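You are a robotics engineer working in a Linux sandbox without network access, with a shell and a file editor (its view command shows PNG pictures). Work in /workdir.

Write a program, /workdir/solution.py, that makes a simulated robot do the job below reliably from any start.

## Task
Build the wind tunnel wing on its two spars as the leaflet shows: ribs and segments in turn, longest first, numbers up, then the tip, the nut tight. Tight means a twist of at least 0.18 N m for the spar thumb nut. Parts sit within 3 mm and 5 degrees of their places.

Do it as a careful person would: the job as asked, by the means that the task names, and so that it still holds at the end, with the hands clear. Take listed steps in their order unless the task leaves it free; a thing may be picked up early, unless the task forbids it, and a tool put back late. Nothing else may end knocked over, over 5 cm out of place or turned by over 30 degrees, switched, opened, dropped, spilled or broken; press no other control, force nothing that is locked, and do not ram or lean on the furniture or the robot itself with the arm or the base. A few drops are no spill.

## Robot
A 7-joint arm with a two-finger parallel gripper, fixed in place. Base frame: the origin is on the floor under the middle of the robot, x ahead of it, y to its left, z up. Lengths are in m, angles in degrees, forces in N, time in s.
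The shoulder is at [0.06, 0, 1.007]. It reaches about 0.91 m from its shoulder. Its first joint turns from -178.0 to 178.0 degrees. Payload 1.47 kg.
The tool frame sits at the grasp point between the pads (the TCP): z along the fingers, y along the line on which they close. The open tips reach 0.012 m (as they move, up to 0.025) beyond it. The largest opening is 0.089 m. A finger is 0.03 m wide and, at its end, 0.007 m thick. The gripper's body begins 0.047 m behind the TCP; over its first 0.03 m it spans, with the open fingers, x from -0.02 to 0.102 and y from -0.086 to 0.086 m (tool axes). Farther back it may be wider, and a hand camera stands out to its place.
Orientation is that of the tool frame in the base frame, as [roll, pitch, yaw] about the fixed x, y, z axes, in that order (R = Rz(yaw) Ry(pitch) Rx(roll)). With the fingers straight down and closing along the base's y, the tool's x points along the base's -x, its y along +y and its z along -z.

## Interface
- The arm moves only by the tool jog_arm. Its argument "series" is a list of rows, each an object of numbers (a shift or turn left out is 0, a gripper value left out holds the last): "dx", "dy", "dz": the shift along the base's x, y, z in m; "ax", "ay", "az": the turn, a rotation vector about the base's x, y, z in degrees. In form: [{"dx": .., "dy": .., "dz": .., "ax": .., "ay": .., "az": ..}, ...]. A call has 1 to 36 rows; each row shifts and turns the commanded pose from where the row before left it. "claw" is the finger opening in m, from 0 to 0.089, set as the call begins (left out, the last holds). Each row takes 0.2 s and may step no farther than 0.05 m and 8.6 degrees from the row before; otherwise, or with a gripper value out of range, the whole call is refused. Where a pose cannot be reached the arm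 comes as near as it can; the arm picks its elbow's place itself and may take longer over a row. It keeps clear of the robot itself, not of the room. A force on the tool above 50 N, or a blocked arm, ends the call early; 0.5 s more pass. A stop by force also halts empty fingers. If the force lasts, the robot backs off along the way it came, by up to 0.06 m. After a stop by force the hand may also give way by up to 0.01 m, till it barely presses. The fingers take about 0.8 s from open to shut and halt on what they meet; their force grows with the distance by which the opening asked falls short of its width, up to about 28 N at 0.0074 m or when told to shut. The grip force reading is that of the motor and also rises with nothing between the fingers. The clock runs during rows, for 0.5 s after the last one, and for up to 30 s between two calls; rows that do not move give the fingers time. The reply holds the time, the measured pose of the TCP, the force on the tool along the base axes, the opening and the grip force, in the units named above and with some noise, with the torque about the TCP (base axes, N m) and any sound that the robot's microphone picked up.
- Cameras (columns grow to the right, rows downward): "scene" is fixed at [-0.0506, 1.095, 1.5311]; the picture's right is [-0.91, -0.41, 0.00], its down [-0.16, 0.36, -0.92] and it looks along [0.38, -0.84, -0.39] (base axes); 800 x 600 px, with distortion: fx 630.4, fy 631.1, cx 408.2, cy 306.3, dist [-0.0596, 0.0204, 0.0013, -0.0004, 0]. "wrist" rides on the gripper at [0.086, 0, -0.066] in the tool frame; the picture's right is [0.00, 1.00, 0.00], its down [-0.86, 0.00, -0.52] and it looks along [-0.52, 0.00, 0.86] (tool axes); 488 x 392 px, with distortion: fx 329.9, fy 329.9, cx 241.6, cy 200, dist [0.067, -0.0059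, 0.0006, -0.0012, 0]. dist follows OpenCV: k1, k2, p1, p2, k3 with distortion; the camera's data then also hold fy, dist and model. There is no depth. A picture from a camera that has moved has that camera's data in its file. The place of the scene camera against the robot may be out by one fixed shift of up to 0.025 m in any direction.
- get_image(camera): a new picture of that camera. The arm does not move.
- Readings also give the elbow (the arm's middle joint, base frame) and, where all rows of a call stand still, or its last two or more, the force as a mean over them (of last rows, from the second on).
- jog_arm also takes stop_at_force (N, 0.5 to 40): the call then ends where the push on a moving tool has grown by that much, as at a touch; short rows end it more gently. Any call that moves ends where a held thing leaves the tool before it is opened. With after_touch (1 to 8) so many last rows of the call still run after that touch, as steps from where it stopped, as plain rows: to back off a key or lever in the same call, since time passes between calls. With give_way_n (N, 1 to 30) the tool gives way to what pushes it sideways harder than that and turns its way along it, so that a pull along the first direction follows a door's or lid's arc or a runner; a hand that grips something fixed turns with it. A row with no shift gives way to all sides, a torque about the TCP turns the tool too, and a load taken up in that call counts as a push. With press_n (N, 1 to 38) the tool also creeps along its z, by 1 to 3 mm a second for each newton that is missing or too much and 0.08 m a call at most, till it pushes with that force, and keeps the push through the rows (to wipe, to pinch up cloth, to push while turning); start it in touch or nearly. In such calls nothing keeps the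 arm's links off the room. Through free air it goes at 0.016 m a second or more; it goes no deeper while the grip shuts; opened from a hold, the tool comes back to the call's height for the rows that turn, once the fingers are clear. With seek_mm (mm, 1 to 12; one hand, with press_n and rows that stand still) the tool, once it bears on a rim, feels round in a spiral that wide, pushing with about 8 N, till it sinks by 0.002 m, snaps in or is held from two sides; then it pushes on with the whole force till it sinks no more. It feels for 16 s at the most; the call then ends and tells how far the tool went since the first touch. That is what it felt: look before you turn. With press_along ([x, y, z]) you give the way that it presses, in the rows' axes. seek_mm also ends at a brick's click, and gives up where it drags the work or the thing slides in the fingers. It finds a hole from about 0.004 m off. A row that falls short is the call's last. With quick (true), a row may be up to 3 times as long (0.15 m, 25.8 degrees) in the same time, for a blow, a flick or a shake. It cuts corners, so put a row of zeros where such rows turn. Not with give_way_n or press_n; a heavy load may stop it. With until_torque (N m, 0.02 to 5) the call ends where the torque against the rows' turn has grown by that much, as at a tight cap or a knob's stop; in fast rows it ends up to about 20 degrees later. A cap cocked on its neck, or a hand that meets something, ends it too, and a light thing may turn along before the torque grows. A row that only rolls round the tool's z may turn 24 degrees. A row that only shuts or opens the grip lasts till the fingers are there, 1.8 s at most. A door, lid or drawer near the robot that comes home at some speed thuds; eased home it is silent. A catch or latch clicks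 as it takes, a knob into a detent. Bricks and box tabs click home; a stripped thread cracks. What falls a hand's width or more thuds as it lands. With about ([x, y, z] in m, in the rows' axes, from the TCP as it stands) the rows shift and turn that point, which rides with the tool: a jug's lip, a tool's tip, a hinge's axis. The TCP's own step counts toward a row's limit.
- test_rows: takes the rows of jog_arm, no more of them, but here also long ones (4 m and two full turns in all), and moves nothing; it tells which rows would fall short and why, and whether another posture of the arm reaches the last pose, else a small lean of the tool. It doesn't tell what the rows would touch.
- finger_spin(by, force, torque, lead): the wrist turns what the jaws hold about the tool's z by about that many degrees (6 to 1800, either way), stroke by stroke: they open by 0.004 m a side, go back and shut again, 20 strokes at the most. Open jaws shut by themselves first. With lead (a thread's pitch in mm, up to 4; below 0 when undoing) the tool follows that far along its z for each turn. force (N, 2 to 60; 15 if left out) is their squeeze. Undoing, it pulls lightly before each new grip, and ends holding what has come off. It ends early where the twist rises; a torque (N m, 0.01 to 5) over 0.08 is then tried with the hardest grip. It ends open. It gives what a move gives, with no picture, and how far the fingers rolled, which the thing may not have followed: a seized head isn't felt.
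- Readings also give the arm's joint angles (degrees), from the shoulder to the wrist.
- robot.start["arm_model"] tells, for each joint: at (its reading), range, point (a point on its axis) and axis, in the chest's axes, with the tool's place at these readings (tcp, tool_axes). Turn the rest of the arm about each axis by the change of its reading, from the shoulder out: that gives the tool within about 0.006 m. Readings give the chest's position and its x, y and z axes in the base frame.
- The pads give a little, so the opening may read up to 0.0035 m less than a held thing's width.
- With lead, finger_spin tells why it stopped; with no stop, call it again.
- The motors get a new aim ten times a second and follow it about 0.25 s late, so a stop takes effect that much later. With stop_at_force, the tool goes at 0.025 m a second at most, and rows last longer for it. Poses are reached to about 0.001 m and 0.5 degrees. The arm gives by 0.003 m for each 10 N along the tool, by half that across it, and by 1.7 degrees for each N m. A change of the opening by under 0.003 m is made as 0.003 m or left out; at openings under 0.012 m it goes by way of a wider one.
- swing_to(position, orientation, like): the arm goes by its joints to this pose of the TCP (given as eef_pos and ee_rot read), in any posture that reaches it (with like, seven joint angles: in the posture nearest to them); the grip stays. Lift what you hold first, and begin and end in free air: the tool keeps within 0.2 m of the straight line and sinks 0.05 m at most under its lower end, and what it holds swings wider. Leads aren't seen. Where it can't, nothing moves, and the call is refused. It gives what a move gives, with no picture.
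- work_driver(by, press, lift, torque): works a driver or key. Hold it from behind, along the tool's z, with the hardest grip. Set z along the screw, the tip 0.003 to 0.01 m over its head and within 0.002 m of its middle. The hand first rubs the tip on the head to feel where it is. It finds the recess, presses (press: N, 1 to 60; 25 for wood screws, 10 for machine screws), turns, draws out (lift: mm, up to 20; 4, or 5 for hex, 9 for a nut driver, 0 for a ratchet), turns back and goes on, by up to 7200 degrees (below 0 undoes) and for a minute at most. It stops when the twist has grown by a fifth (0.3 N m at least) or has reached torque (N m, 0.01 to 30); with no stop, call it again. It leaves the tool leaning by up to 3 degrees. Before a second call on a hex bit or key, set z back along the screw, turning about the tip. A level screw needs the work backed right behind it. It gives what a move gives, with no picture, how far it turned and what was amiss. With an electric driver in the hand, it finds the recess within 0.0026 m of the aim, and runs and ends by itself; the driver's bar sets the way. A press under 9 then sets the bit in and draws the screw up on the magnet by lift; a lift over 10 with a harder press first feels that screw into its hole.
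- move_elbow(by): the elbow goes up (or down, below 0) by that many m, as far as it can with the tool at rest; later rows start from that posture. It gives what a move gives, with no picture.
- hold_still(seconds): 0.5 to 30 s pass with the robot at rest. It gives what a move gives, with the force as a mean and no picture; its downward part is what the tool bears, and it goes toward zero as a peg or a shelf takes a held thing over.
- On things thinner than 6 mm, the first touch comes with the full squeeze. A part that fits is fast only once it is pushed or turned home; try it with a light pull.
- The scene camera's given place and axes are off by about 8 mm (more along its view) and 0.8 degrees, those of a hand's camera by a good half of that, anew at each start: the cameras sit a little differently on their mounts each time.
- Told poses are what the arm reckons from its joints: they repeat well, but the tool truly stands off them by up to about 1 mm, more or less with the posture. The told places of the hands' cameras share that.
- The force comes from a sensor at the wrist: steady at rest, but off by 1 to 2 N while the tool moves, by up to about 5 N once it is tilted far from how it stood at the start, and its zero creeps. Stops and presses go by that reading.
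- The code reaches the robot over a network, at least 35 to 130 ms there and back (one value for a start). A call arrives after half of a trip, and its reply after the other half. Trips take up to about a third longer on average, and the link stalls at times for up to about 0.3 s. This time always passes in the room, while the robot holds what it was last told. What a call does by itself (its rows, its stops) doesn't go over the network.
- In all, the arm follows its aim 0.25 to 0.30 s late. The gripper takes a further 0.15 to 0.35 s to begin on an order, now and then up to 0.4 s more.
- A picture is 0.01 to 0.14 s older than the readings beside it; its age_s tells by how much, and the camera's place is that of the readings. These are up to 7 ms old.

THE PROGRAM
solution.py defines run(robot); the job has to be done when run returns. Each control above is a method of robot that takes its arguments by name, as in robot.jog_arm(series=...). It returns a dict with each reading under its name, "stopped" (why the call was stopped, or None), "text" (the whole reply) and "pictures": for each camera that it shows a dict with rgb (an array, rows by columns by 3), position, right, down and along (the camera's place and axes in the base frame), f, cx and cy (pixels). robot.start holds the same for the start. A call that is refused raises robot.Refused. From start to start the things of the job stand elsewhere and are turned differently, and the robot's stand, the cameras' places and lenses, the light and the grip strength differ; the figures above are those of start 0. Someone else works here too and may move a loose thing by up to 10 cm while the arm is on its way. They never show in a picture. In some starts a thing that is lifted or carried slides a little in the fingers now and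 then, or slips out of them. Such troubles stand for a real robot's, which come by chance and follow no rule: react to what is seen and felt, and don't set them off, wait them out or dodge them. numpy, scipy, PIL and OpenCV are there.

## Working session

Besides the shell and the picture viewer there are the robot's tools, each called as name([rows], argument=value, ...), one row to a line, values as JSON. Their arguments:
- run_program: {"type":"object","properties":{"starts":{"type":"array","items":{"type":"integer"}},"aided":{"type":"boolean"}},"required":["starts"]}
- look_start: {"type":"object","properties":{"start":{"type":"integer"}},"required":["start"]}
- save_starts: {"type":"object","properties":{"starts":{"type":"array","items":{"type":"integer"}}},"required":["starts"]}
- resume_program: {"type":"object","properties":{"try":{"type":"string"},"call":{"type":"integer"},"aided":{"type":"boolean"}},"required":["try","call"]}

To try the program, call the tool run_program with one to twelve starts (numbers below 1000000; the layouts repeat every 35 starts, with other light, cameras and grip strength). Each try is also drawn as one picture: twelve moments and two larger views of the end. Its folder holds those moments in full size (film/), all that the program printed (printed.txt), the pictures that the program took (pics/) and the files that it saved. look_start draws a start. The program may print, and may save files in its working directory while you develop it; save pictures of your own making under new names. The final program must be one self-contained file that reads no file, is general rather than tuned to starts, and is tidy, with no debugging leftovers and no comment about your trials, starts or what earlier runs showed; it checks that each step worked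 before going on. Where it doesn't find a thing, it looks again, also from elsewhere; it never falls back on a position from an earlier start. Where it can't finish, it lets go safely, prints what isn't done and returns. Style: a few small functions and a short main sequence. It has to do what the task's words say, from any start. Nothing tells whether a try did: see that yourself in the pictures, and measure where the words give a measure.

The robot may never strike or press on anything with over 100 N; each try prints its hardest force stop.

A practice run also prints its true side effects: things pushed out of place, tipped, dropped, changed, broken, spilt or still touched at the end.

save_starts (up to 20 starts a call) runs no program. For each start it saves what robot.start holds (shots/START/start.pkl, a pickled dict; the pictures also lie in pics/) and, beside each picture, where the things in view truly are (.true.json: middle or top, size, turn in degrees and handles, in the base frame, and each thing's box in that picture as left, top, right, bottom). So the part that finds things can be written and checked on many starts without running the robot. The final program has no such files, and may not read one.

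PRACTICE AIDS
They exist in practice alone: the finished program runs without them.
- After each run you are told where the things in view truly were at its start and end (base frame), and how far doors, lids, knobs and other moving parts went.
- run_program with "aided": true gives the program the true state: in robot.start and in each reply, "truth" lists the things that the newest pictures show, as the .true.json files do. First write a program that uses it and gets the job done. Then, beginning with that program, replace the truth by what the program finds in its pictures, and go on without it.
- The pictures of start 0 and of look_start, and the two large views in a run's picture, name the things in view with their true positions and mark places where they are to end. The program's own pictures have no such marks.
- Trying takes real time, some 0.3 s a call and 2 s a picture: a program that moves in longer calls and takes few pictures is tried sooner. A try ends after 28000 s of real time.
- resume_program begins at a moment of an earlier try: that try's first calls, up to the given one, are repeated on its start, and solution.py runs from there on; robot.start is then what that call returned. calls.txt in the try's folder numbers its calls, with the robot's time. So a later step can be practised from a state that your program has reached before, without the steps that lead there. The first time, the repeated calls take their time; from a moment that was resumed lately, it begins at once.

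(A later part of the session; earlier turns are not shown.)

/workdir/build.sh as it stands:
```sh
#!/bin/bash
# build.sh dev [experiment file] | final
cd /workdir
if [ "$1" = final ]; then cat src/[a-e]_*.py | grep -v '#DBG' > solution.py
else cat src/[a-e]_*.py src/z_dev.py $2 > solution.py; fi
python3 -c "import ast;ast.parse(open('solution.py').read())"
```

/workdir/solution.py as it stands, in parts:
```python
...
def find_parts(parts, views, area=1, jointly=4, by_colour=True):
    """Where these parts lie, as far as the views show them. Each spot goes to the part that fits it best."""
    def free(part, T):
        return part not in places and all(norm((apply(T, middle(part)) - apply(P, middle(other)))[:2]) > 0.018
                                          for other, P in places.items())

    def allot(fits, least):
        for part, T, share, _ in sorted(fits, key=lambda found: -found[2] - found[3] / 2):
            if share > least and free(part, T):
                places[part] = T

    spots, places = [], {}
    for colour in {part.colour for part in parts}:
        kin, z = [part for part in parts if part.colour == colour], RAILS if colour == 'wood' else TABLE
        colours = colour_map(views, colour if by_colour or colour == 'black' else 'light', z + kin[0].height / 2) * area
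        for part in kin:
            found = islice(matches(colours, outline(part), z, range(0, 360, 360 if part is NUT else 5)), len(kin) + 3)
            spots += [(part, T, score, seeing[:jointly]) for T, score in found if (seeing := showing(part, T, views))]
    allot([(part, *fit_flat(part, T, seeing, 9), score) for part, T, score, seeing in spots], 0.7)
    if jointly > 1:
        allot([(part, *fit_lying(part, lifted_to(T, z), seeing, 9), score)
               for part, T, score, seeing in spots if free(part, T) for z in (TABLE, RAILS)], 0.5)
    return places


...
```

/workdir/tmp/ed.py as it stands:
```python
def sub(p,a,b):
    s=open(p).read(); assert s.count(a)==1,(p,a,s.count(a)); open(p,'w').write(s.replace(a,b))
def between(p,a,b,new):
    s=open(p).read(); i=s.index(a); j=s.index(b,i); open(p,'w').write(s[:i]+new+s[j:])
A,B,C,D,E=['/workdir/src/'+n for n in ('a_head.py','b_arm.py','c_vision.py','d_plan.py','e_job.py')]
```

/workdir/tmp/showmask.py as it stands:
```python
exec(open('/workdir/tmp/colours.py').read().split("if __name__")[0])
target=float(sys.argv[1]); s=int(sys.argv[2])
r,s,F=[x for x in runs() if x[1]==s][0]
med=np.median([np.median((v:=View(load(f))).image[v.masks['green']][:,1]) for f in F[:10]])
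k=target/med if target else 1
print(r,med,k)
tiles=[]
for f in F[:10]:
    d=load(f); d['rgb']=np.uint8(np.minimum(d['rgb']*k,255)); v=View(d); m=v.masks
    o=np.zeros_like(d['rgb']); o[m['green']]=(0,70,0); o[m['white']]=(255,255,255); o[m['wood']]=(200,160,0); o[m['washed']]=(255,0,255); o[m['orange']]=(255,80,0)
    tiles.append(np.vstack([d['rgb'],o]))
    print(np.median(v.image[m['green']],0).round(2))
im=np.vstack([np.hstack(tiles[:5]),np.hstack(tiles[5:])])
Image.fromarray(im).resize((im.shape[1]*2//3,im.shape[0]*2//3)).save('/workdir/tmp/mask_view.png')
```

```bash
cd /workdir && for i in $(seq 57); do [ $(wc -l < tmp/eval_v10.txt) -ge 118 ] && break; sleep 10; done; wc -l tmp/eval_v10.txt; grep -E "MISSING|FAILED|Error| d[0-9]{2,}| d[5-9] " tmp/eval_v10.txt; echo ---; grep -vE "\[\]$" tmp/eval_v10.txt | sed 's/\[.*\] \[\(.*\)\]$/\1/' | cut -c1-110
```

```text
118 tmp/eval_v10.txt
294 0.81 47 [0.86, 0.86, 0.77] [-2.  -0.6 -2.1] [0.7505 0.0149] ['nut d17 a0 t5']
313 0.81 46 [0.92, 0.92, 0.78] [-0.6 -3.  -2.4] [0.7512 0.0143] ['rib 106 d558 a-88 t52']
318 0.81 65 [0.66, 0.68, 0.75] [-0.5 -0.3  1.3] [ 0.6514 -0.0342] ['rib 160 MISSING', 'rib 142 MISSING', 'rib 124 MISSING', 'rib 115 MISSING', 'rib 106 MISSING']
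325 0.0 38 [0.94, 0.94, 0.81] [-1.7 -1.2 -0.9] [ 0.7523 -0.0368] ['segment 133 d5 a0 t0']
325 0.81 38 [0.93, 0.93, 0.8] [-1.7 -1.3 -0.8] [ 0.7523 -0.0369] ['segment 133 d5 a0 t0']
---
281 0.0 55 'nut d2 a0 t5'
281 0.81 53 'nut d1 a0 t2'
283 0.0 48 'nut d1 a0 t5'
283 0.81 48 'nut d2 a0 t2'
284 0.0 56 'tip d1 a-0 t5'
285 0.0 58 'tip d1 a-0 t3'
285 0.81 60 'tip d1 a-0 t3', 'nut d2 a0 t2'
290 0.0 48 'nut d2 a0 t6'
290 0.81 48 'nut d2 a0 t7'
293 0.0 60 'tip d1 a0 t1'
294 0.81 47 'nut d17 a0 t5'
295 0.81 50 'nut d1 a0 t8'
296 0.81 48 'nut d1 a0 t9'
304 0.81 54 'nut d2 a0 t7'
311 0.81 49 'nut d2 a0 t4'
313 0.81 46 'rib 106 d558 a-88 t52'
318 0.81 65 'rib 160 MISSING', 'rib 142 MISSING', 'rib 124 MISSING', 'rib 115 MISSING', 'rib 106 MISSING'
320 0.0 54 'tip d1 a-0 t1'
323 0.81 50 'segment 133 d4 a1 t2'
325 0.0 38 'segment 133 d5 a0 t0'
325 0.81 38 'segment 133 d5 a0 t0'
334 0.0 45 'nut d1 a0 t6'
334 0.81 47 'nut d1 a0 t6'
```

```bash
cd /workdir && (timeout 500 python tmp/allot_dbg.py 0.81 313 | head -7 &) ; python tmp/showmask.py 0.81 313; sleep 75
```

```text
046_start313 0.6490196 1.2480363
[0.75 0.95 0.81]
[0.67 0.87 0.73]
[0.62 0.81 0.67]
[0.58 0.76 0.64]
[0.6  0.78 0.65]
[0.68 0.87 0.73]
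[0.62 0.8  0.66]
[0.61 0.8  0.66]
[0.67 0.87 0.74]
[0.62 0.8  0.68]
rib 160 | #1 rib 160 sc0.65 sh0.94 | #3 rib 151 sc0.64 sh0.67
rib 151 | #1 rib 151 sc0.66 sh0.92 | #2 rib 160 sc0.66 sh0.75 | #4 segment 160 sc0.63 sh0.72 | #5 rib 142 sc0.61 sh0.63
rib 142 | #0 rib 151 sc0.67 sh0.78 | #1 segment 151 sc0.66 sh0.84 | #3 rib 142 sc0.63 sh0.94 | #6 rib 133 sc0.61 sh0.64
rib 133 | #0 segment 142 sc0.66 sh0.78 | #2 segment 133 sc0.65 sh0.61 | #3 rib 142 sc0.63 sh0.75 | #4 rib 133 sc0.63 sh0.93 | #7 rib 124 sc0.59 sh0.63
rib 124 | #0 segment 133 sc0.65 sh0.68 | #1 rib 133 sc0.63 sh0.75 | #3 rib 124 sc0.62 sh0.94 | #8 rib 115 sc0.54 sh0.63
rib 115 | #1 segment 124 sc0.62 sh0.63 | #2 rib 124 sc0.62 sh0.76 | #5 rib 115 sc0.57 sh0.92 | #11 rib 106 sc0.50 sh0.64
rib 106 | #3 rib 115 sc0.58 sh0.75 | #10 rib 106 sc0.51 sh0.94Traceback (most recent call last):
  File "/workdir/tmp/allot_dbg.py", line 26, in <module>
    print(part.name,'|',' | '.join(row),flush=True)
    ~~~~~^^^^^^^^^^^^^^^^^^^^^^^^^^^^^^^^^^^^^^^^^^
BrokenPipeError: [Errno 32] Broken pipe
Exception ignored on flushing sys.stdout:
BrokenPipeError: [Errno 32] Broken pipe
```

View /workdir/tmp/mask_view.png

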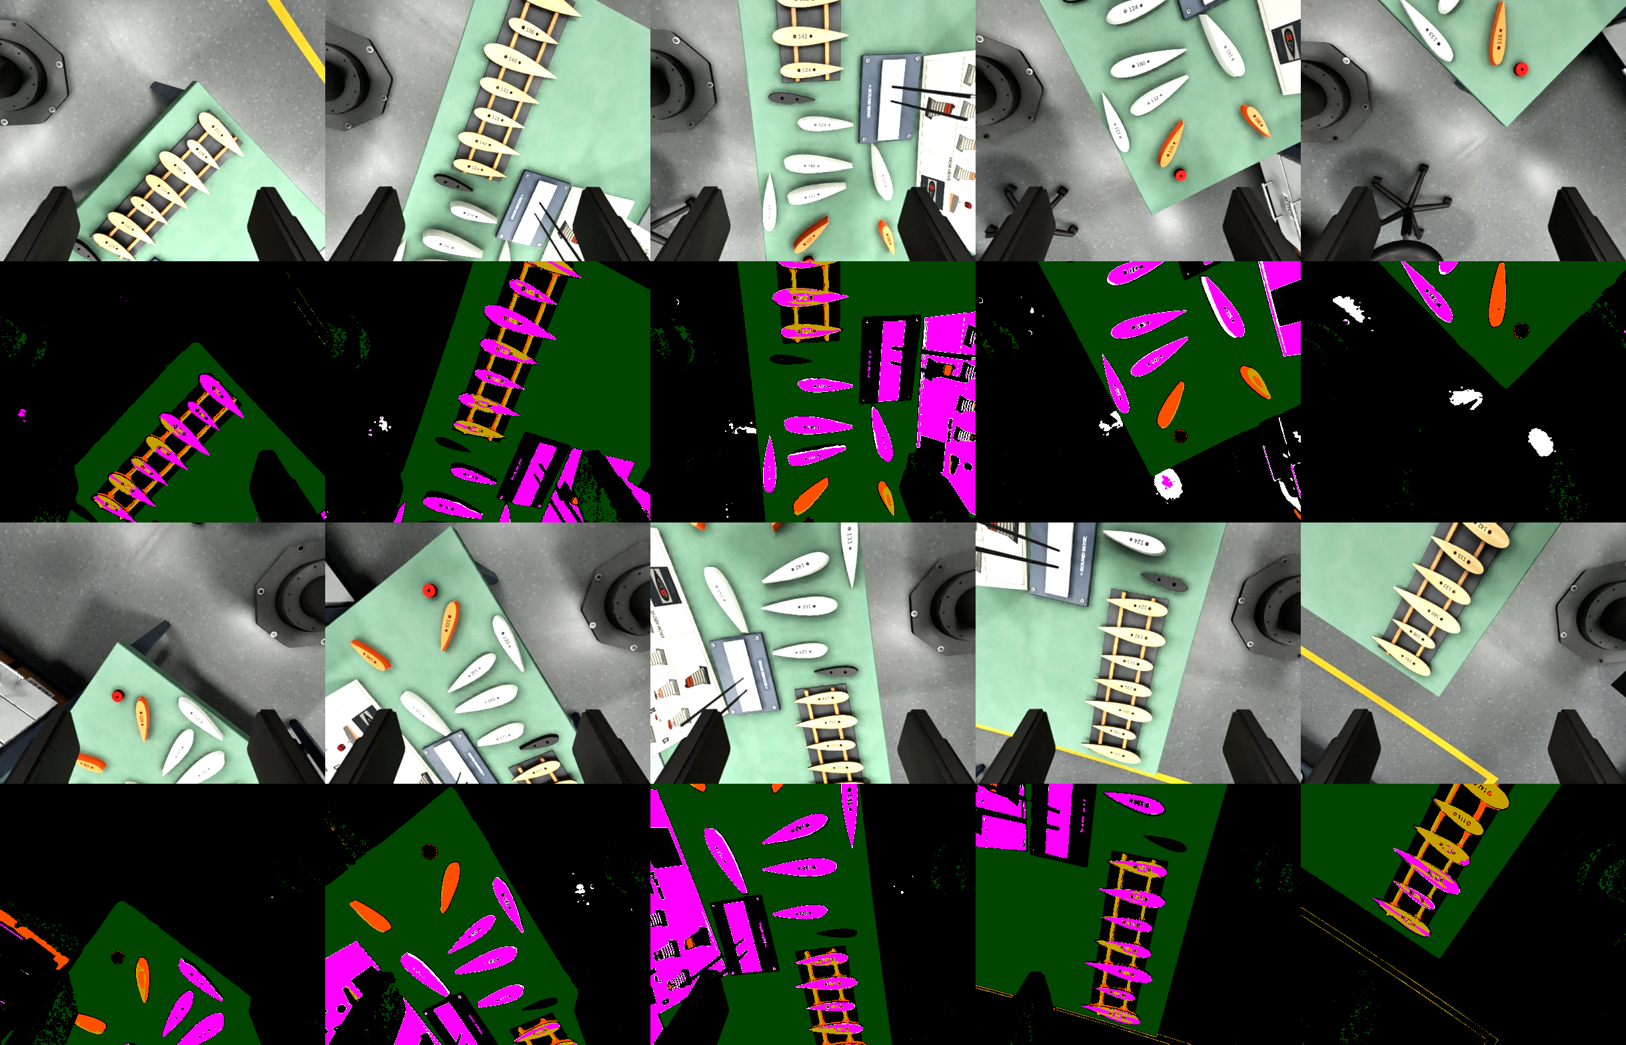

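```bash
cd /workdir && python - <<'EOF'
exec(open('tmp/ed.py').read())
sub(C,"len(kin) + 3)","len(kin) + 6)")
EOF
timeout 570 python tmp/evalprep.py 0,0.81 313 284 294 325 327 331 335; ./build.sh final && diff tmp/final_v9.py solution.py; cp solution.py tmp/final_v10.py; rm -rf src_v10; cp -r src src_v10
```

```text
284 0.0 59 [0.94, 0.94, 0.81] [-1.7  1.   5.7] [ 0.6005 -0.1343] ['tip d1 a-0 t5']
284 0.81 49 [0.92, 0.84, 0.8] [-2.1  2.   6. ] [ 0.6005 -0.1343] []
294 0.0 52 [0.92, 0.92, 0.77] [-1.8 -0.4 -2.3] [0.7505 0.0149] []
294 0.81 55 [0.86, 0.86, 0.77] [-2.  -0.6 -2.1] [0.7505 0.0149] ['nut d17 a0 t5']
313 0.0 53 [0.93, 0.93, 0.79] [-0.7 -3.1 -2.4] [0.7512 0.0144] []
313 0.81 54 [0.92, 0.92, 0.78] [-0.6 -3.  -2.4] [0.7512 0.0143] []
325 0.0 57 [0.94, 0.94, 0.81] [-1.7 -1.2 -0.9] [ 0.7523 -0.0368] ['segment 133 d5 a0 t0']
325 0.81 57 [0.93, 0.93, 0.8] [-1.7 -1.3 -0.8] [ 0.7523 -0.0369] ['segment 133 d5 a0 t0']
327 0.0 51 [0.95, 0.95, 0.83] [ 2.5 -1.8  0.5] [0.6007 0.0147] []
327 0.81 52 [0.95, 0.95, 0.83] [ 2.5 -1.7  0.6] [0.6007 0.0147] []
331 0.0 55 [0.94, 0.94, 0.82] [-3.4  2.8 -4.3] [ 0.7507 -0.0354] []
331 0.81 54 [0.93, 0.93, 0.82] [-3.4  2.6 -4.3] [ 0.7507 -0.0354] []
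335 0.0 47 [0.95, 0.95, 0.86] [-0.2  7.9 -1. ] [ 0.6504 -0.0351] []
335 0.81 49 [0.86, 0.9, 0.85] [-0.   8.  -0.9] [ 0.6504 -0.0351] []
528a529,532
>     def merit(found):
>         part, _, share, score = found
>         return share + score / 2 - 0.2 * (part.colour == 'wood')    # a rib's outline also fits a segment's top
> 
530c534
<         for part, T, share, _ in sorted(fits, key=lambda found: -found[2] - found[3] / 2):
---
>         for part, T, share, _ in sorted(fits, key=merit, reverse=True):
539c543
<             found = islice(matches(colours, outline(part), z, range(0, 360, 360 if part is NUT else 5)), len(kin) + 3)
---
>             found = islice(matches(colours, outline(part), z, range(0, 360, 360 if part is NUT else 5)), len(kin) + 6)
790,791d793
<         self.rack = np.concatenate([apply(T, edges_of(rectangle(-0.06, 0.06, 0.03) + middle(rib)[:2], 0)[:, :3])
<                                     for rib, T in ribs.items()])
792a795,796
>         under_rib = edges_of(rectangle(-0.06, 0.06, 0.03), 0)[:, :3]
>         self.rack = np.concatenate([apply(self.places.get(rib, T), under_rib + middle(rib)) for rib, T in ribs.items()])
```

```bash
cd /workdir && cmp solution.py tmp/final_v10.py && echo "solution = v10" && grep -c DBG solution.py; awk 'length>120' solution.py; ls runs | tail -3; pgrep -af evalprep
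```

```text
solution = v10
0
058_start336
058_start337
058_start338
```

run_program(starts=[339,340,341,342,343,344,345,346,347,348,349,350])

```text
start 339: the program ran to its end; ended at 1407 s after 782 calls; force stops 0; side effects: none; picture: runs/059_start339/film.png
truly, at the start (base frame, m): first wing rib middle [0.51, 0.295, 0.746], turned -2.0 degrees; first wing segment middle [0.642, -0.141, 0.74], turned -177.0 degrees; second wing rib middle [0.514, 0.413, 0.746], turned -2.0 degrees; second wing segment middle [0.509, -0.071, 0.741], turned -177.0 degrees; third wing rib middle [0.504, 0.118, 0.746], turned -2.0 degrees; third wing segment middle [0.531, -0.251, 0.74], turned 0.0 degrees; fourth wing rib middle [0.508, 0.236, 0.746], turned -2.0 degrees; fourth wing segment middle [0.413, -0.236, 0.74], turned -103.0 degrees; fifth wing rib middle [0.502, 0.059, 0.746], turned -2.0 degrees; fifth wing segment middle [0.682, -0.238, 0.74], turned -165.0 degrees; sixth wing rib middle [0.506, 0.177, 0.746], turned -2.0 degrees; sixth wing segment middle [0.592, -0.339, 0.74], turned -13.0 degrees; seventh wing rib middle [0.512, 0.354, 0.746], turned -2.0 degrees; seventh wing segment middle [0.539, -0.207, 0.74], turned 0.0 degrees; wing tip middle [0.564, -0.01, 0.736], turned 16.0 degrees; spar thumb nut middle [0.714, -0.354, 0.737], turned -32.0 degrees
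truly, at the end (base frame, m): first wing rib middle [0.701, -0.021, 0.75], turned -91.0 degrees; first wing segment middle [0.7, -0.02, 0.763], turned -92.0 degrees; second wing rib middle [0.701, -0.018, 0.776], turned -92.0 degrees; second wing segment middle [0.7, -0.018, 0.789], turned -92.0 degrees; third wing rib middle [0.701, -0.016, 0.802], turned -91.0 degrees; third wing segment middle [0.701, -0.016, 0.815], turned -92.0 degrees; fourth wing rib middle [0.701, -0.014, 0.828], turned -89.0 degrees; fourth wing segment middle [0.701, -0.014, 0.841], turned -89.0 degrees; fifth wing rib middle [0.701, -0.012, 0.854], turned -91.0 degrees; fifth wing segment middle [0.701, -0.012, 0.867], turned -90.0 degrees; sixth wing rib middle [0.701, -0.01, 0.88], turned -90.0 degrees; sixth wing segment middle [0.701, -0.01, 0.893], turned -90.0 degrees; seventh wing rib middle [0.701, -0.008, 0.906], turned -91.0 degrees; seventh wing segment middle [0.701, -0.008, 0.919], turned -91.0 degrees; wing tip middle [0.7, -0.006, 0.935], turned -90.0 degrees; spar thumb nut middle [0.701, 0.015, 0.948], turned 97.0 degrees

start 340: the program ran to its end; ended at 1399 s after 805 calls; force stops 0; side effects: none; picture: runs/059_start340/film.png
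truly, at the start (base frame, m): first wing rib middle [0.422, 0.146, 0.746], turned 1.0 degrees; first wing segment middle [0.399, -0.302, 0.74], turned 179.0 degrees; second wing rib middle [0.421, 0.264, 0.746], turned 1.0 degrees; second wing segment middle [0.421, -0.513, 0.741], turned 6.0 degrees; third wing rib middle [0.424, -0.031, 0.746], turned 1.0 degrees; third wing segment middle [0.45, -0.392, 0.74], turned 171.0 degrees; fourth wing rib middle [0.423, 0.087, 0.746], turned 1.0 degrees; fourth wing segment middle [0.477, -0.596, 0.74], turned -160.0 degrees; fifth wing rib middle [0.425, -0.09, 0.746], turned 1.0 degrees; fifth wing segment middle [0.427, -0.227, 0.741], turned -6.0 degrees; sixth wing rib middle [0.424, 0.028, 0.746], turned 1.0 degrees; sixth wing segment middle [0.431, -0.46, 0.74], turned 0.0 degrees; seventh wing segment middle [0.607, -0.334, 0.74], turned -66.0 degrees; wing tip middle [0.467, -0.159, 0.736], turned -8.0 degrees; spar thumb nut middle [0.536, -0.466, 0.737], turned -162.0 degrees
truly, at the end (base frame, m): first wing rib middle [0.601, -0.17, 0.75], turned -90.0 degrees; first wing segment middle [0.601, -0.171, 0.763], turned -90.0 degrees; second wing rib middle [0.601, -0.169, 0.776], turned -90.0 degrees; second wing segment middle [0.601, -0.168, 0.789], turned -90.0 degrees; third wing rib middle [0.601, -0.166, 0.802], turned -90.0 degrees; third wing segment middle [0.601, -0.166, 0.815], turned -90.0 degrees; fourth wing rib middle [0.6, -0.164, 0.828], turned -90.0 degrees; fourth wing segment middle [0.601, -0.164, 0.841], turned -90.0 degrees; fifth wing rib middle [0.601, -0.162, 0.854], turned -90.0 degrees; fifth wing segment middle [0.601, -0.162, 0.867], turned -90.0 degrees; sixth wing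 rib middle [0.601, -0.16, 0.88], turned -90.0 degrees; sixth wing segment middle [0.601, -0.16, 0.893], turned -90.0 degrees; seventh wing rib middle [0.601, -0.158, 0.906], turned -89.0 degrees; seventh wing segment middle [0.601, -0.158, 0.919], turned -90.0 degrees; wing tip middle [0.601, -0.156, 0.935], turned -90.0 degrees; spar thumb nut middle [0.601, -0.135, 0.948], turned -73.0 degrees

start 341: the program ran to its end; ended at 1460 s after 839 calls; force stops 0; side effects: none; picture: runs/059_start341/film.png
truly, at the start (base frame, m): first wing rib middle [0.422, 0.234, 0.746], turned -6.0 degrees; first wing segment middle [0.461, -0.178, 0.74], turned -3.0 degrees; second wing rib middle [0.434, 0.351, 0.746], turned -6.0 degrees; second wing segment middle [0.467, -0.422, 0.741], turned 160.0 degrees; third wing rib middle [0.403, 0.058, 0.746], turned -6.0 degrees; third wing segment middle [0.432, -0.252, 0.74], turned -173.0 degrees; fourth wing rib middle [0.415, 0.175, 0.746], turned -6.0 degrees; fourth wing segment middle [0.493, -0.525, 0.74], turned -16.0 degrees; fifth wing rib middle [0.396, 0.0, 0.746], turned -6.0 degrees; fifth wing segment middle [0.442, -0.123, 0.741], turned -1.0 degrees; sixth wing rib middle [0.409, 0.117, 0.746], turned -6.0 degrees; sixth wing segment middle [0.477, -0.344, 0.74], turned -173.0 degrees; seventh wing rib middle [0.428, 0.293, 0.746], turned -6.0 degrees; seventh wing segment middle [0.633, -0.216, 0.74], turned 68.0 degrees; wing tip middle [0.409, -0.077, 0.736], turned 6.0 degrees; spar thumb nut middle [0.38, -0.342, 0.737], turned 19.0 degrees
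truly, at the end (base frame, m): first wing rib middle [0.602, -0.071, 0.75], turned -90.0 degrees; first wing segment middle [0.601, -0.071, 0.763], turned -90.0 degrees; second wing rib middle [0.601, -0.069, 0.776], turned -90.0 degrees; second wing segment middle [0.601, -0.069, 0.789], turned -90.0 degrees; third wing rib middle [0.601, -0.067, 0.802], turned -90.0 degrees; third wing segment middle [0.601, -0.066, 0.815], turned -90.0 degrees; fourth wing rib middle [0.601, -0.064, 0.828], turned -90.0 degrees; fourth wing segment middle [0.601, -0.064, 0.841], turned -90.0 degrees; fifth wing rib middle [0.601, -0.062, 0.854], turned -89.0 degrees; fifth wing segment middle [0.602, -0.062, 0.867], turned -90.0 degrees; sixth wing rib middle [0.601, -0.06, 0.88], turned -90.0 degrees; sixth wing segment middle [0.601, -0.06, 0.893], turned -91.0 degrees; seventh wing rib middle [0.601, -0.058, 0.906], turned -90.0 degrees; seventh wing segment middle [0.601, -0.058, 0.919], turned -90.0 degrees; wing tip middle [0.601, -0.056, 0.935], turned -90.0 degrees; spar thumb nut middle [0.601, -0.035, 0.948], turned 115.0 degrees

start 342: the program ran to its end; ended at 1745 s after 974 calls; force stops 0; side effects: none; picture: runs/059_start342/film.png
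truly, at the start (base frame, m): first wing rib middle [0.506, 0.222, 0.746], turned -2.0 degrees; first wing segment middle [0.481, -0.183, 0.74], turned 0.0 degrees; second wing rib middle [0.511, 0.34, 0.746], turned -2.0 degrees; second wing segment middle [0.491, -0.39, 0.741], turned -34.0 degrees; third wing rib middle [0.5, 0.045, 0.746], turned -2.0 degrees; third wing segment middle [0.481, -0.301, 0.74], turned 0.0 degrees; fourth wing rib middle [0.504, 0.163, 0.746], turned -2.0 degrees; fourth wing segment middle [0.439, -0.488, 0.74], turned -2.0 degrees; fifth wing rib middle [0.498, -0.014, 0.746], turned -2.0 degrees; fifth wing segment middle [0.509, -0.127, 0.74], turned -1.0 degrees; sixth wing rib middle [0.502, 0.104, 0.746], turned -2.0 degrees; sixth wing segment middle [0.662, -0.303, 0.74], turned -141.0 degrees; seventh wing rib middle [0.509, 0.281, 0.746], turned -2.0 degrees; seventh wing segment middle [0.653, -0.205, 0.74], turned -2.0 degrees; wing tip middle [0.465, -0.069, 0.736], turned 4.0 degrees; spar thumb nut middle [0.384, 0.099, 0.737], turned -173.0 degrees
truly, at the end (base frame, m): first wing rib middle [0.652, -0.07, 0.75], turned -88.0 degrees; first wing segment middle [0.65, -0.07, 0.763], turned -91.0 degrees; second wing rib middle [0.65, -0.068, 0.776], turned -90.0 degrees; second wing segment middle [0.651, -0.068, 0.789], turned -90.0 degrees; third wing rib middle [0.651, -0.067, 0.802], turned -90.0 degrees; third wing segment middle [0.651, -0.066, 0.815], turned -90.0 degrees; fourth wing rib middle [0.651, -0.064, 0.828], turned -90.0 degrees; fourth wing segment middle [0.651, -0.064, 0.841], turned -91.0 degrees; fifth wing rib middle [0.651, -0.062, 0.854], turned -89.0 degrees; fifth wing segment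 middle [0.65, -0.062, 0.867], turned -90.0 degrees; sixth wing rib middle [0.651, -0.06, 0.88], turned -90.0 degrees; sixth wing segment middle [0.651, -0.06, 0.893], turned -90.0 degrees; seventh wing rib middle [0.651, -0.058, 0.906], turned -90.0 degrees; seventh wing segment middle [0.651, -0.059, 0.919], turned -90.0 degrees; wing tip middle [0.652, -0.056, 0.935], turned -90.0 degrees; spar thumb nut middle [0.651, -0.035, 0.948], turned -153.0 degrees
segment 124: it was lost or held up on the way
tip: it is no longer where it was

start 343: the program ran to its end; ended at 1428 s after 842 calls; force stops 0; side effects: none; picture: runs/059_start343/film.png
truly, at the start (base frame, m): first wing rib middle [0.478, 0.285, 0.746], turned 1.0 degrees; first wing segment middle [0.47, -0.137, 0.74], turned 0.0 degrees; second wing rib middle [0.476, 0.403, 0.746], turned 1.0 degrees; second wing segment middle [0.403, -0.346, 0.741], turned 97.0 degrees; third wing rib middle [0.482, 0.108, 0.746], turned 1.0 degrees; third wing segment middle [0.487, -0.217, 0.74], turned -173.0 degrees; fourth wing rib middle [0.479, 0.226, 0.746], turned 1.0 degrees; fourth wing segment middle [0.532, -0.41, 0.74], turned -40.0 degrees; fifth wing rib middle [0.483, 0.049, 0.746], turned 1.0 degrees; fifth wing segment middle [0.492, -0.019, 0.741], turned -7.0 degrees; sixth wing rib middle [0.48, 0.167, 0.746], turned 1.0 degrees; sixth wing segment middle [0.533, -0.284, 0.74], turned -173.0 degrees; seventh wing rib middle [0.477, 0.344, 0.746], turned 1.0 degrees; seventh wing segment middle [0.643, -0.164, 0.74], turned -71.0 degrees; wing tip middle [0.376, 0.03, 0.736], turned -82.0 degrees; spar thumb nut middle [0.629, -0.299, 0.737], turned -167.0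 degrees
truly, at the end (base frame, m): first wing rib middle [0.651, -0.02, 0.75], turned -91.0 degrees; first wing segment middle [0.652, -0.02, 0.763], turned -89.0 degrees; second wing rib middle [0.651, -0.018, 0.776], turned -89.0 degrees; second wing segment middle [0.652, -0.018, 0.789], turned -88.0 degrees; third wing rib middle [0.651, -0.017, 0.802], turned -90.0 degrees; third wing segment middle [0.651, -0.016, 0.815], turned -90.0 degrees; fourth wing rib middle [0.651, -0.015, 0.828], turned -89.0 degrees; fourth wing segment middle [0.651, -0.014, 0.841], turned -90.0 degrees; fifth wing rib middle [0.651, -0.012, 0.854], turned -90.0 degrees; fifth wing segment middle [0.651, -0.012, 0.867], turned -89.0 degrees; sixth wing rib middle [0.651, -0.01, 0.88], turned -91.0 degrees; sixth wing segment middle [0.651, -0.01, 0.893], turned -90.0 degrees; seventh wing rib middle [0.651, -0.008, 0.906], turned -90.0 degrees; seventh wing segment middle [0.651, -0.008, 0.919], turned -90.0 degrees; wing tip middle [0.651, -0.006, 0.935], turned -90.0 degrees; spar thumb nut middle [0.651, 0.015, 0.948], turned -41.0 degrees
segment 151: it is no longer where it was

start 344: the program ran to its end; ended at 1324 s after 774 calls; force stops 0; side effects: none; picture: runs/059_start344/film.png
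truly, at the start (base frame, m): first wing rib middle [0.421, 0.327, 0.746], turned 0.0 degrees; first wing segment middle [0.465, -0.106, 0.74], turned -17.0 degrees; second wing rib middle [0.42, 0.445, 0.746], turned 0.0 degrees; second wing segment middle [0.426, -0.322, 0.741], turned -7.0 degrees; third wing rib middle [0.421, 0.15, 0.746], turned 0.0 degrees; third wing segment middle [0.396, -0.188, 0.74], turned -3.0 degrees; fourth wing rib middle [0.421, 0.268, 0.746], turned 0.0 degrees; fourth wing segment middle [0.397, -0.386, 0.74], turned -1.0 degrees; fifth wing rib middle [0.421, 0.091, 0.746], turned 0.0 degrees; fifth wing segment middle [0.475, -0.001, 0.74], turned -154.0 degrees; sixth wing rib middle [0.421, 0.209, 0.746], turned 0.0 degrees; sixth wing segment middle [0.438, -0.255, 0.74], turned -6.0 degrees; seventh wing rib middle [0.42, 0.386, 0.746], turned 0.0 degrees; seventh wing segment middle [0.584, -0.298, 0.74], turned 106.0 degrees; wing tip middle [0.632, -0.117, 0.736], turned -115.0 degrees; spar thumb nut middle [0.352, -0.109, 0.737], turned 172.0 degrees
truly, at the end (base frame, m): first wing rib middle [0.601, 0.03, 0.75], turned -89.0 degrees; first wing segment middle [0.601, 0.03, 0.763], turned -89.0 degrees; second wing rib middle [0.601, 0.032, 0.776], turned -90.0 degrees; second wing segment middle [0.601, 0.032, 0.789], turned -90.0 degrees; third wing rib middle [0.601, 0.033, 0.802], turned -90.0 degrees; third wing segment middle [0.601, 0.033, 0.815], turned -90.0 degrees; fourth wing rib middle [0.601, 0.036, 0.828], turned -90.0 degrees; fourth wing segment middle [0.6, 0.036, 0.841], turned -90.0 degrees; fifth wing rib middle [0.601, 0.038, 0.854], turned -90.0 degrees; fifth wing segment middle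 [0.601, 0.037, 0.867], turned -90.0 degrees; sixth wing rib middle [0.601, 0.039, 0.88], turned -90.0 degrees; sixth wing segment middle [0.601, 0.039, 0.893], turned -90.0 degrees; seventh wing rib middle [0.601, 0.041, 0.906], turned -90.0 degrees; seventh wing segment middle [0.6, 0.041, 0.919], turned -90.0 degrees; wing tip middle [0.601, 0.044, 0.935], turned -90.0 degrees; spar thumb nut middle [0.601, 0.065, 0.948], turned -100.0 degrees

start 345: the program ran to its end; ended at 1755 s after 999 calls; force stops 0; side effects: none; picture: runs/059_start345/film.png
truly, at the start (base frame, m): first wing rib middle [0.512, 0.197, 0.746], turned -5.0 degrees; first wing segment middle [0.533, -0.146, 0.74], turned 20.0 degrees; second wing rib middle [0.523, 0.315, 0.746], turned -5.0 degrees; third wing rib middle [0.497, 0.021, 0.746], turned -5.0 degrees; third wing segment middle [0.531, -0.327, 0.74], turned 0.0 degrees; fourth wing rib middle [0.507, 0.138, 0.746], turned -5.0 degrees; fifth wing rib middle [0.491, -0.038, 0.746], turned -5.0 degrees; fifth wing segment middle [0.693, -0.292, 0.74], turned -3.0 degrees; sixth wing rib middle [0.502, 0.08, 0.746], turned -5.0 degrees; sixth wing segment middle [0.549, -0.255, 0.74], turned -158.0 degrees; seventh wing rib middle [0.517, 0.256, 0.746], turned -5.0 degrees; seventh wing segment middle [0.699, -0.441, 0.74], turned 116.0 degrees; wing tip middle [0.635, 0.18, 0.736], turned 87.0 degrees; spar thumb nut middle [0.759, -0.196, 0.737], turned 107.0 degrees
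truly, at the end (base frame, m): first wing rib middle [0.702, -0.07, 0.75], turned -89.0 degrees; first wing segment middle [0.701, -0.07, 0.763], turned -90.0 degrees; second wing rib middle [0.701, -0.068, 0.776], turned -90.0 degrees; second wing segment middle [0.702, -0.068, 0.789], turned -88.0 degrees; third wing rib middle [0.701, -0.066, 0.802], turned -90.0 degrees; third wing segment middle [0.701, -0.067, 0.815], turned -90.0 degrees; fourth wing rib middle [0.701, -0.065, 0.828], turned -90.0 degrees; fourth wing segment middle [0.701, -0.065, 0.841], turned -90.0 degrees; fifth wing rib middle [0.701, -0.063, 0.854], turned -90.0 degrees; fifth wing segment middle [0.701, -0.063, 0.867], turned -90.0 degrees; sixth wing rib middle [0.701, -0.061, 0.88], turned -90.0 degrees; sixth wing segment middle [0.701, -0.061, 0.893], turned -90.0 degrees; seventh wing rib middle [0.701, -0.058, 0.906], turned -91.0 degrees; seventh wing segment middle [0.701, -0.058, 0.919], turned -91.0 degrees; wing tip middle [0.701, -0.056, 0.935], turned -90.0 degrees; spar thumb nut middle [0.701, -0.035, 0.948], turned 116.0 degrees
segment 151: it is no longer where it was
segment 124: the grip did not hold
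tip: it did not get over the spars

start 346: the program ran to its end; ended at 2065 s after 1196 calls; force stops 0; side effects: none; picture: runs/059_start346/film.png
truly, at the start (base frame, m): first wing rib middle [0.526, 0.133, 0.746], turned 4.0 degrees; first wing segment middle [0.528, -0.302, 0.74], turned 15.0 degrees; second wing rib middle [0.517, 0.251, 0.746], turned 4.0 degrees; second wing segment middle [0.531, -0.519, 0.741], turned 0.0 degrees; third wing rib middle [0.539, -0.044, 0.746], turned 4.0 degrees; third wing segment middle [0.596, -0.404, 0.74], turned 5.0 degrees; fourth wing rib middle [0.53, 0.074, 0.746], turned 4.0 degrees; fourth wing segment middle [0.616, -0.569, 0.74], turned 2.0 degrees; fifth wing rib middle [0.543, -0.102, 0.746], turned 4.0 degrees; fifth wing segment middle [0.544, -0.184, 0.741], turned 20.0 degrees; sixth wing rib middle [0.535, 0.015, 0.746], turned 4.0 degrees; sixth wing segment middle [0.479, -0.426, 0.74], turned 92.0 degrees; seventh wing segment middle [0.504, -0.625, 0.74], turned -168.0 degrees; wing tip middle [0.726, 0.02, 0.736], turned 102.0 degrees; spar thumb nut middle [0.421, -0.055, 0.737], turned -116.0 degrees
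truly, at the end (base frame, m): first wing rib middle [0.701, -0.171, 0.75], turned -90.0 degrees; first wing segment middle [0.701, -0.171, 0.763], turned -90.0 degrees; second wing rib middle [0.701, -0.169, 0.776], turned -90.0 degrees; second wing segment middle [0.701, -0.169, 0.789], turned -90.0 degrees; third wing rib middle [0.701, -0.167, 0.802], turned -90.0 degrees; third wing segment middle [0.701, -0.166, 0.815], turned -90.0 degrees; fourth wing rib middle [0.702, -0.164, 0.828], turned -88.0 degrees; fourth wing segment middle [0.701, -0.164, 0.841], turned -90.0 degrees; fifth wing rib middle [0.701, -0.162, 0.854], turned -90.0 degrees; fifth wing segment middle [0.701, -0.163, 0.867], turned -90.0 degrees; sixth wing rib middle [0.701, -0.161, 0.88], turned -90.0 degrees; sixth wing segment middle [0.701, -0.16, 0.893], turned -91.0 degrees; seventh wing rib middle [0.701, -0.158, 0.906], turned -90.0 degrees; seventh wing segment middle [0.701, -0.158, 0.919], turned -90.0 degrees; wing tip middle [0.701, -0.156, 0.935], turned -90.0 degrees; spar thumb nut middle [0.701, -0.135, 0.948], turned -73.0 degrees
segment 142: the grip did not hold
segment 142: the grip did not hold
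segment 142: the grip did not hold
segment 124: it is no longer where it was
segment 115: it was lost or held up on the way
rib 106: it was lost or held up on the way
rib 106: the grip did not hold
segment 106: it is no longer where it was

start 347: the program ran to its end; ended at 1890 s after 1031 calls; force stops 0; side effects: none; picture: runs/059_start347/film.png
truly, at the start (base frame, m): first wing rib middle [0.607, 0.292, 0.746], turned -4.0 degrees; first wing segment middle [0.579, -0.148, 0.74], turned -8.0 degrees; second wing rib middle [0.616, 0.409, 0.746], turned -4.0 degrees; second wing segment middle [0.483, -0.383, 0.741], turned 88.0 degrees; third wing rib middle [0.593, 0.115, 0.746], turned -4.0 degrees; third wing segment middle [0.608, -0.223, 0.74], turned 11.0 degrees; fourth wing rib middle [0.602, 0.233, 0.746], turned -4.0 degrees; fourth wing segment middle [0.6, -0.406, 0.74], turned 111.0 degrees; fifth wing rib middle [0.588, 0.056, 0.746], turned -4.0 degrees; fifth wing segment middle [0.539, -0.081, 0.74], turned 4.0 degrees; sixth wing rib middle [0.597, 0.174, 0.746], turned -4.0 degrees; sixth wing segment middle [0.606, -0.294, 0.74], turned 12.0 degrees; seventh wing rib middle [0.611, 0.351, 0.746], turned -4.0 degrees; seventh wing segment middle [0.733, -0.215, 0.74], turned -81.0 degrees; wing tip middle [0.636, -0.021, 0.736], turned 11.0 degrees; spar thumb nut middle [0.698, -0.3, 0.737], turned 170.0 degrees
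truly, at the end (base frame, m): first wing rib middle [0.751, -0.02, 0.75], turned -90.0 degrees; first wing segment middle [0.752, -0.02, 0.763], turned -89.0 degrees; second wing rib middle [0.751, -0.018, 0.776], turned -89.0 degrees; second wing segment middle [0.751, -0.018, 0.789], turned -90.0 degrees; third wing rib middle [0.752, -0.016, 0.802], turned -90.0 degrees; third wing segment middle [0.751, -0.016, 0.815], turned -90.0 degrees; fourth wing rib middle [0.751, -0.014, 0.828], turned -90.0 degrees; fourth wing segment middle [0.751, -0.014, 0.841], turned -90.0 degrees; fifth wing rib middle [0.751, -0.013, 0.854], turned -90.0 degrees; fifth wing segment middle [0.751, -0.013, 0.867], turned -90.0 degrees; sixth wing rib middle [0.751, -0.01, 0.88], turned -90.0 degrees; sixth wing segment middle [0.751, -0.011, 0.893], turned -90.0 degrees; seventh wing rib middle [0.751, -0.009, 0.906], turned -90.0 degrees; seventh wing segment middle [0.75, -0.009, 0.919], turned -90.0 degrees; wing tip middle [0.751, -0.006, 0.935], turned -90.0 degrees; spar thumb nut middle [0.751, 0.015, 0.948], turned -116.0 degrees
segment 142: the grip did not hold
segment 133: it was lost or held up on the way
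segment 115: it was lost or held up on the way
segment 106: the grip did not hold

start 348: the program ran to its end; ended at 1475 s after 834 calls; force stops 0; side effects: none; picture: runs/059_start348/film.png
truly, at the start (base frame, m): first wing rib middle [0.58, 0.291, 0.746], turned 1.0 degrees; first wing segment middle [0.594, -0.149, 0.74], turned -8.0 degrees; second wing rib middle [0.579, 0.409, 0.746], turned 1.0 degrees; second wing segment middle [0.741, -0.185, 0.741], turned 106.0 degrees; third wing rib middle [0.582, 0.114, 0.746], turned 1.0 degrees; third wing segment middle [0.588, -0.218, 0.74], turned 8.0 degrees; fourth wing rib middle [0.581, 0.232, 0.746], turned 1.0 degrees; fourth wing segment middle [0.477, -0.231, 0.74], turned 86.0 degrees; fifth wing rib middle [0.583, 0.055, 0.746], turned 1.0 degrees; fifth wing segment middle [0.611, -0.057, 0.741], turned -5.0 degrees; sixth wing rib middle [0.581, 0.173, 0.746], turned 1.0 degrees; sixth wing segment middle [0.57, -0.329, 0.74], turned 41.0 degrees; seventh wing rib middle [0.579, 0.35, 0.746], turned 1.0 degrees; seventh wing segment middle [0.77, -0.376, 0.74], turned -71.0 degrees; wing tip middle [0.541, 0.0, 0.736], turned -6.0 degrees; spar thumb nut middle [0.56, -0.412, 0.737], turned 126.0 degrees
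truly, at the end (base frame, m): first wing rib middle [0.751, -0.02, 0.75], turned -89.0 degrees; first wing segment middle [0.751, -0.02, 0.763], turned -89.0 degrees; second wing rib middle [0.751, -0.018, 0.776], turned -89.0 degrees; second wing segment middle [0.751, -0.018, 0.789], turned -89.0 degrees; third wing rib middle [0.751, -0.017, 0.802], turned -90.0 degrees; third wing segment middle [0.751, -0.017, 0.815], turned -90.0 degrees; fourth wing rib middle [0.751, -0.014, 0.828], turned -90.0 degrees; fourth wing segment middle [0.75, -0.014, 0.841], turned -90.0 degrees; fifth wing rib middle [0.751, -0.012, 0.854], turned -90.0 degrees; fifth wing segment middle [0.751, -0.012, 0.867], turned -90.0 degrees; sixth wing rib middle [0.751, -0.01, 0.88], turned -90.0 degrees; sixth wing segment middle [0.751, -0.011, 0.893], turned -90.0 degrees; seventh wing rib middle [0.751, -0.009, 0.906], turned -90.0 degrees; seventh wing segment middle [0.751, -0.009, 0.919], turned -90.0 degrees; wing tip middle [0.751, -0.006, 0.935], turned -90.0 degrees; spar thumb nut middle [0.751, 0.015, 0.948], turned -151.0 degrees
segment 124: the grip did not hold

start 349: the program ran to its end; ended at 1727 s after 968 calls; force stops 0; side effects: none; picture: runs/059_start349/film.png
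truly, at the start (base frame, m): first wing rib middle [0.527, 0.215, 0.746], turned 5.0 degrees; first wing segment middle [0.534, -0.178, 0.74], turned 2.0 degrees; second wing rib middle [0.517, 0.333, 0.746], turned 5.0 degrees; second wing segment middle [0.532, -0.426, 0.741], turned -15.0 degrees; third wing rib middle [0.542, 0.039, 0.746], turned 5.0 degrees; third wing segment middle [0.501, -0.294, 0.74], turned 176.0 degrees; fourth wing rib middle [0.532, 0.157, 0.746], turned 5.0 degrees; fourth wing segment middle [0.658, -0.303, 0.74], turned 82.0 degrees; fifth wing rib middle [0.548, -0.02, 0.746], turned 5.0 degrees; fifth wing segment middle [0.551, -0.115, 0.741], turned -2.0 degrees; sixth wing rib middle [0.537, 0.098, 0.746], turned 5.0 degrees; sixth wing segment middle [0.534, -0.346, 0.74], turned 0.0 degrees; seventh wing rib middle [0.522, 0.274, 0.746], turned 5.0 degrees; seventh wing segment middle [0.527, -0.232, 0.74], turned 2.0 degrees; wing tip middle [0.426, 0.035, 0.736], turned -86.0 degrees; spar thumb nut middle [0.674, -0.453, 0.737], turned 106.0 degrees
truly, at the end (base frame, m): first wing rib middle [0.701, -0.07, 0.75], turned -90.0 degrees; first wing segment middle [0.701, -0.07, 0.763], turned -90.0 degrees; second wing rib middle [0.701, -0.068, 0.776], turned -90.0 degrees; second wing segment middle [0.701, -0.068, 0.789], turned -90.0 degrees; third wing rib middle [0.701, -0.066, 0.802], turned -90.0 degrees; third wing segment middle [0.702, -0.066, 0.815], turned -90.0 degrees; fourth wing rib middle [0.701, -0.064, 0.828], turned -90.0 degrees; fourth wing segment middle [0.701, -0.064, 0.841], turned -90.0 degrees; fifth wing rib middle [0.701, -0.063, 0.854], turned -89.0 degrees; fifth wing segment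 middle [0.701, -0.062, 0.867], turned -90.0 degrees; sixth wing rib middle [0.701, -0.06, 0.88], turned -90.0 degrees; sixth wing segment middle [0.701, -0.06, 0.893], turned -90.0 degrees; seventh wing rib middle [0.701, -0.058, 0.906], turned -91.0 degrees; seventh wing segment middle [0.701, -0.058, 0.919], turned -90.0 degrees; wing tip middle [0.701, -0.056, 0.935], turned -90.0 degrees; spar thumb nut middle [0.701, -0.035, 0.948], turned -105.0 degrees
nut: it was lost or held up on the way
nut: it was lost or held up on the way

start 350: the program ran to its end; ended at 1464 s after 844 calls; force stops 0; side effects: none; picture: runs/059_start350/film.png
truly, at the start (base frame, m): first wing rib middle [0.607, 0.303, 0.746], turned -2.0 degrees; first wing segment middle [0.543, -0.254, 0.74], turned -77.0 degrees; second wing rib middle [0.611, 0.421, 0.746], turned -2.0 degrees; second wing segment middle [0.74, -0.109, 0.741], turned 166.0 degrees; third wing rib middle [0.6, 0.126, 0.746], turned -2.0 degrees; third wing segment middle [0.748, -0.189, 0.74], turned -6.0 degrees; fourth wing rib middle [0.605, 0.244, 0.746], turned -2.0 degrees; fourth wing segment middle [0.646, -0.382, 0.74], turned -1.0 degrees; fifth wing rib middle [0.598, 0.067, 0.746], turned -2.0 degrees; fifth wing segment middle [0.56, -0.012, 0.741], turned 21.0 degrees; sixth wing rib middle [0.602, 0.185, 0.746], turned -2.0 degrees; sixth wing segment middle [0.632, -0.264, 0.74], turned 97.0 degrees; seventh wing rib middle [0.609, 0.362, 0.746], turned -2.0 degrees; seventh wing segment middle [0.778, -0.311, 0.74], turned -80.0 degrees; wing tip middle [0.479, 0.171, 0.736], turned -107.0 degrees; spar thumb nut middle [0.487, -0.097, 0.737], turned -109.0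 degrees
truly, at the end (base frame, m): first wing rib middle [0.751, 0.03, 0.75], turned -90.0 degrees; first wing segment middle [0.751, 0.03, 0.763], turned -90.0 degrees; second wing rib middle [0.751, 0.032, 0.776], turned -90.0 degrees; second wing segment middle [0.751, 0.032, 0.789], turned -90.0 degrees; third wing rib middle [0.751, 0.034, 0.802], turned -90.0 degrees; third wing segment middle [0.751, 0.034, 0.815], turned -90.0 degrees; fourth wing rib middle [0.751, 0.036, 0.828], turned -90.0 degrees; fourth wing segment middle [0.752, 0.036, 0.841], turned -89.0 degrees; fifth wing rib middle [0.752, 0.038, 0.854], turned -89.0 degrees; fifth wing segment middle [0.752, 0.038, 0.867], turned -89.0 degrees; sixth wing rib middle [0.752, 0.04, 0.88], turned -89.0 degrees; sixth wing segment middle [0.752, 0.04, 0.893], turned -90.0 degrees; seventh wing rib middle [0.751, 0.042, 0.906], turned -90.0 degrees; seventh wing segment middle [0.751, 0.043, 0.919], turned -90.0 degrees; wing tip middle [0.751, 0.045, 0.935], turned -89.0 degrees; spar thumb nut middle [0.751, 0.065, 0.948], turned -39.0 degrees
segment 124: it is no longer where it was
```

```bash
cd /workdir && cat tmp/ends.py; ls runs/059_start346 runs/059_start346/film; tail -n 25 runs/059_start346/calls.txt | cut -c1-260; python tmp/ends.py 059; ls -t tmp/*.png | head -3
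```

```text
import sys,glob,cv2,json,numpy as np
sys.path.insert(0,'/workdir'); from tools import montage
def files(run): return sorted(glob.glob(f'{run}/pics/*wrist*.png'),key=lambda f:int(f.split('/')[-1].split('_')[0]))
def tile(f,label):
    im=cv2.resize(cv2.imread(f),None,fx=0.6,fy=0.6,interpolation=cv2.INTER_AREA); cv2.putText(im,label,(5,20),0,0.6,(0,255,255),2); return im
ims=[tile(files(r)[-1],r[-3:]) for r in sorted(glob.glob(f'/workdir/runs/{sys.argv[1]}_start*'))]
if len(sys.argv)>2:
    F=[f for f in files(f'/workdir/runs/{sys.argv[2]}') if json.load(open(f[:-4]+'.json'))['position'][2]<1.125]
    ims+=[tile(f,'335: '+f.split('/')[-1].split('_')[0]) for f in F[-18:-12]]
cv2.imwrite('/workdir/tmp/o.png',montage(ims,6))
runs/059_start346:
calls.txt
film
film.png
pics
printed.txt
solution.py

runs/059_start346/film:
00_0s.png
01_79s.png
02_124s.png
03_202s.png
04_325s.png
05_457s.png
06_737s.png
07_963s.png
08_1186s.png
09_1467s.png
10_1715s.png
11_2065s.png
1172 2039.2 s hold_still
1173 2040.0 s jog_arm
1174 2041.0 s hold_still
1175 2041.8 s jog_arm
1176 2042.9 s hold_still
1177 2043.7 s jog_arm
1178 2044.7 s hold_still
1179 2045.5 s jog_arm
1180 2046.6 s hold_still
1181 2047.3 s jog_arm
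1182 2048.4 s hold_still
1183 2049.2 s jog_arm
1184 2050.3 s hold_still
1185 2051.1 s jog_arm
1186 2052.1 s hold_still
1187 2054.5 s jog_arm
1188 2055.5 s hold_still
1189 2056.6 s hold_still
1190 2057.6 s hold_still
1191 2058.8 s hold_still
1192 2060.2 s jog_arm
1193 2061.3 s hold_still
1194 2062.3 s hold_still
1195 2062.4 s get_image
1196 2064.6 s jog_arm
tmp/o.png
tmp/mask_view.png
tmp/wings.png
```

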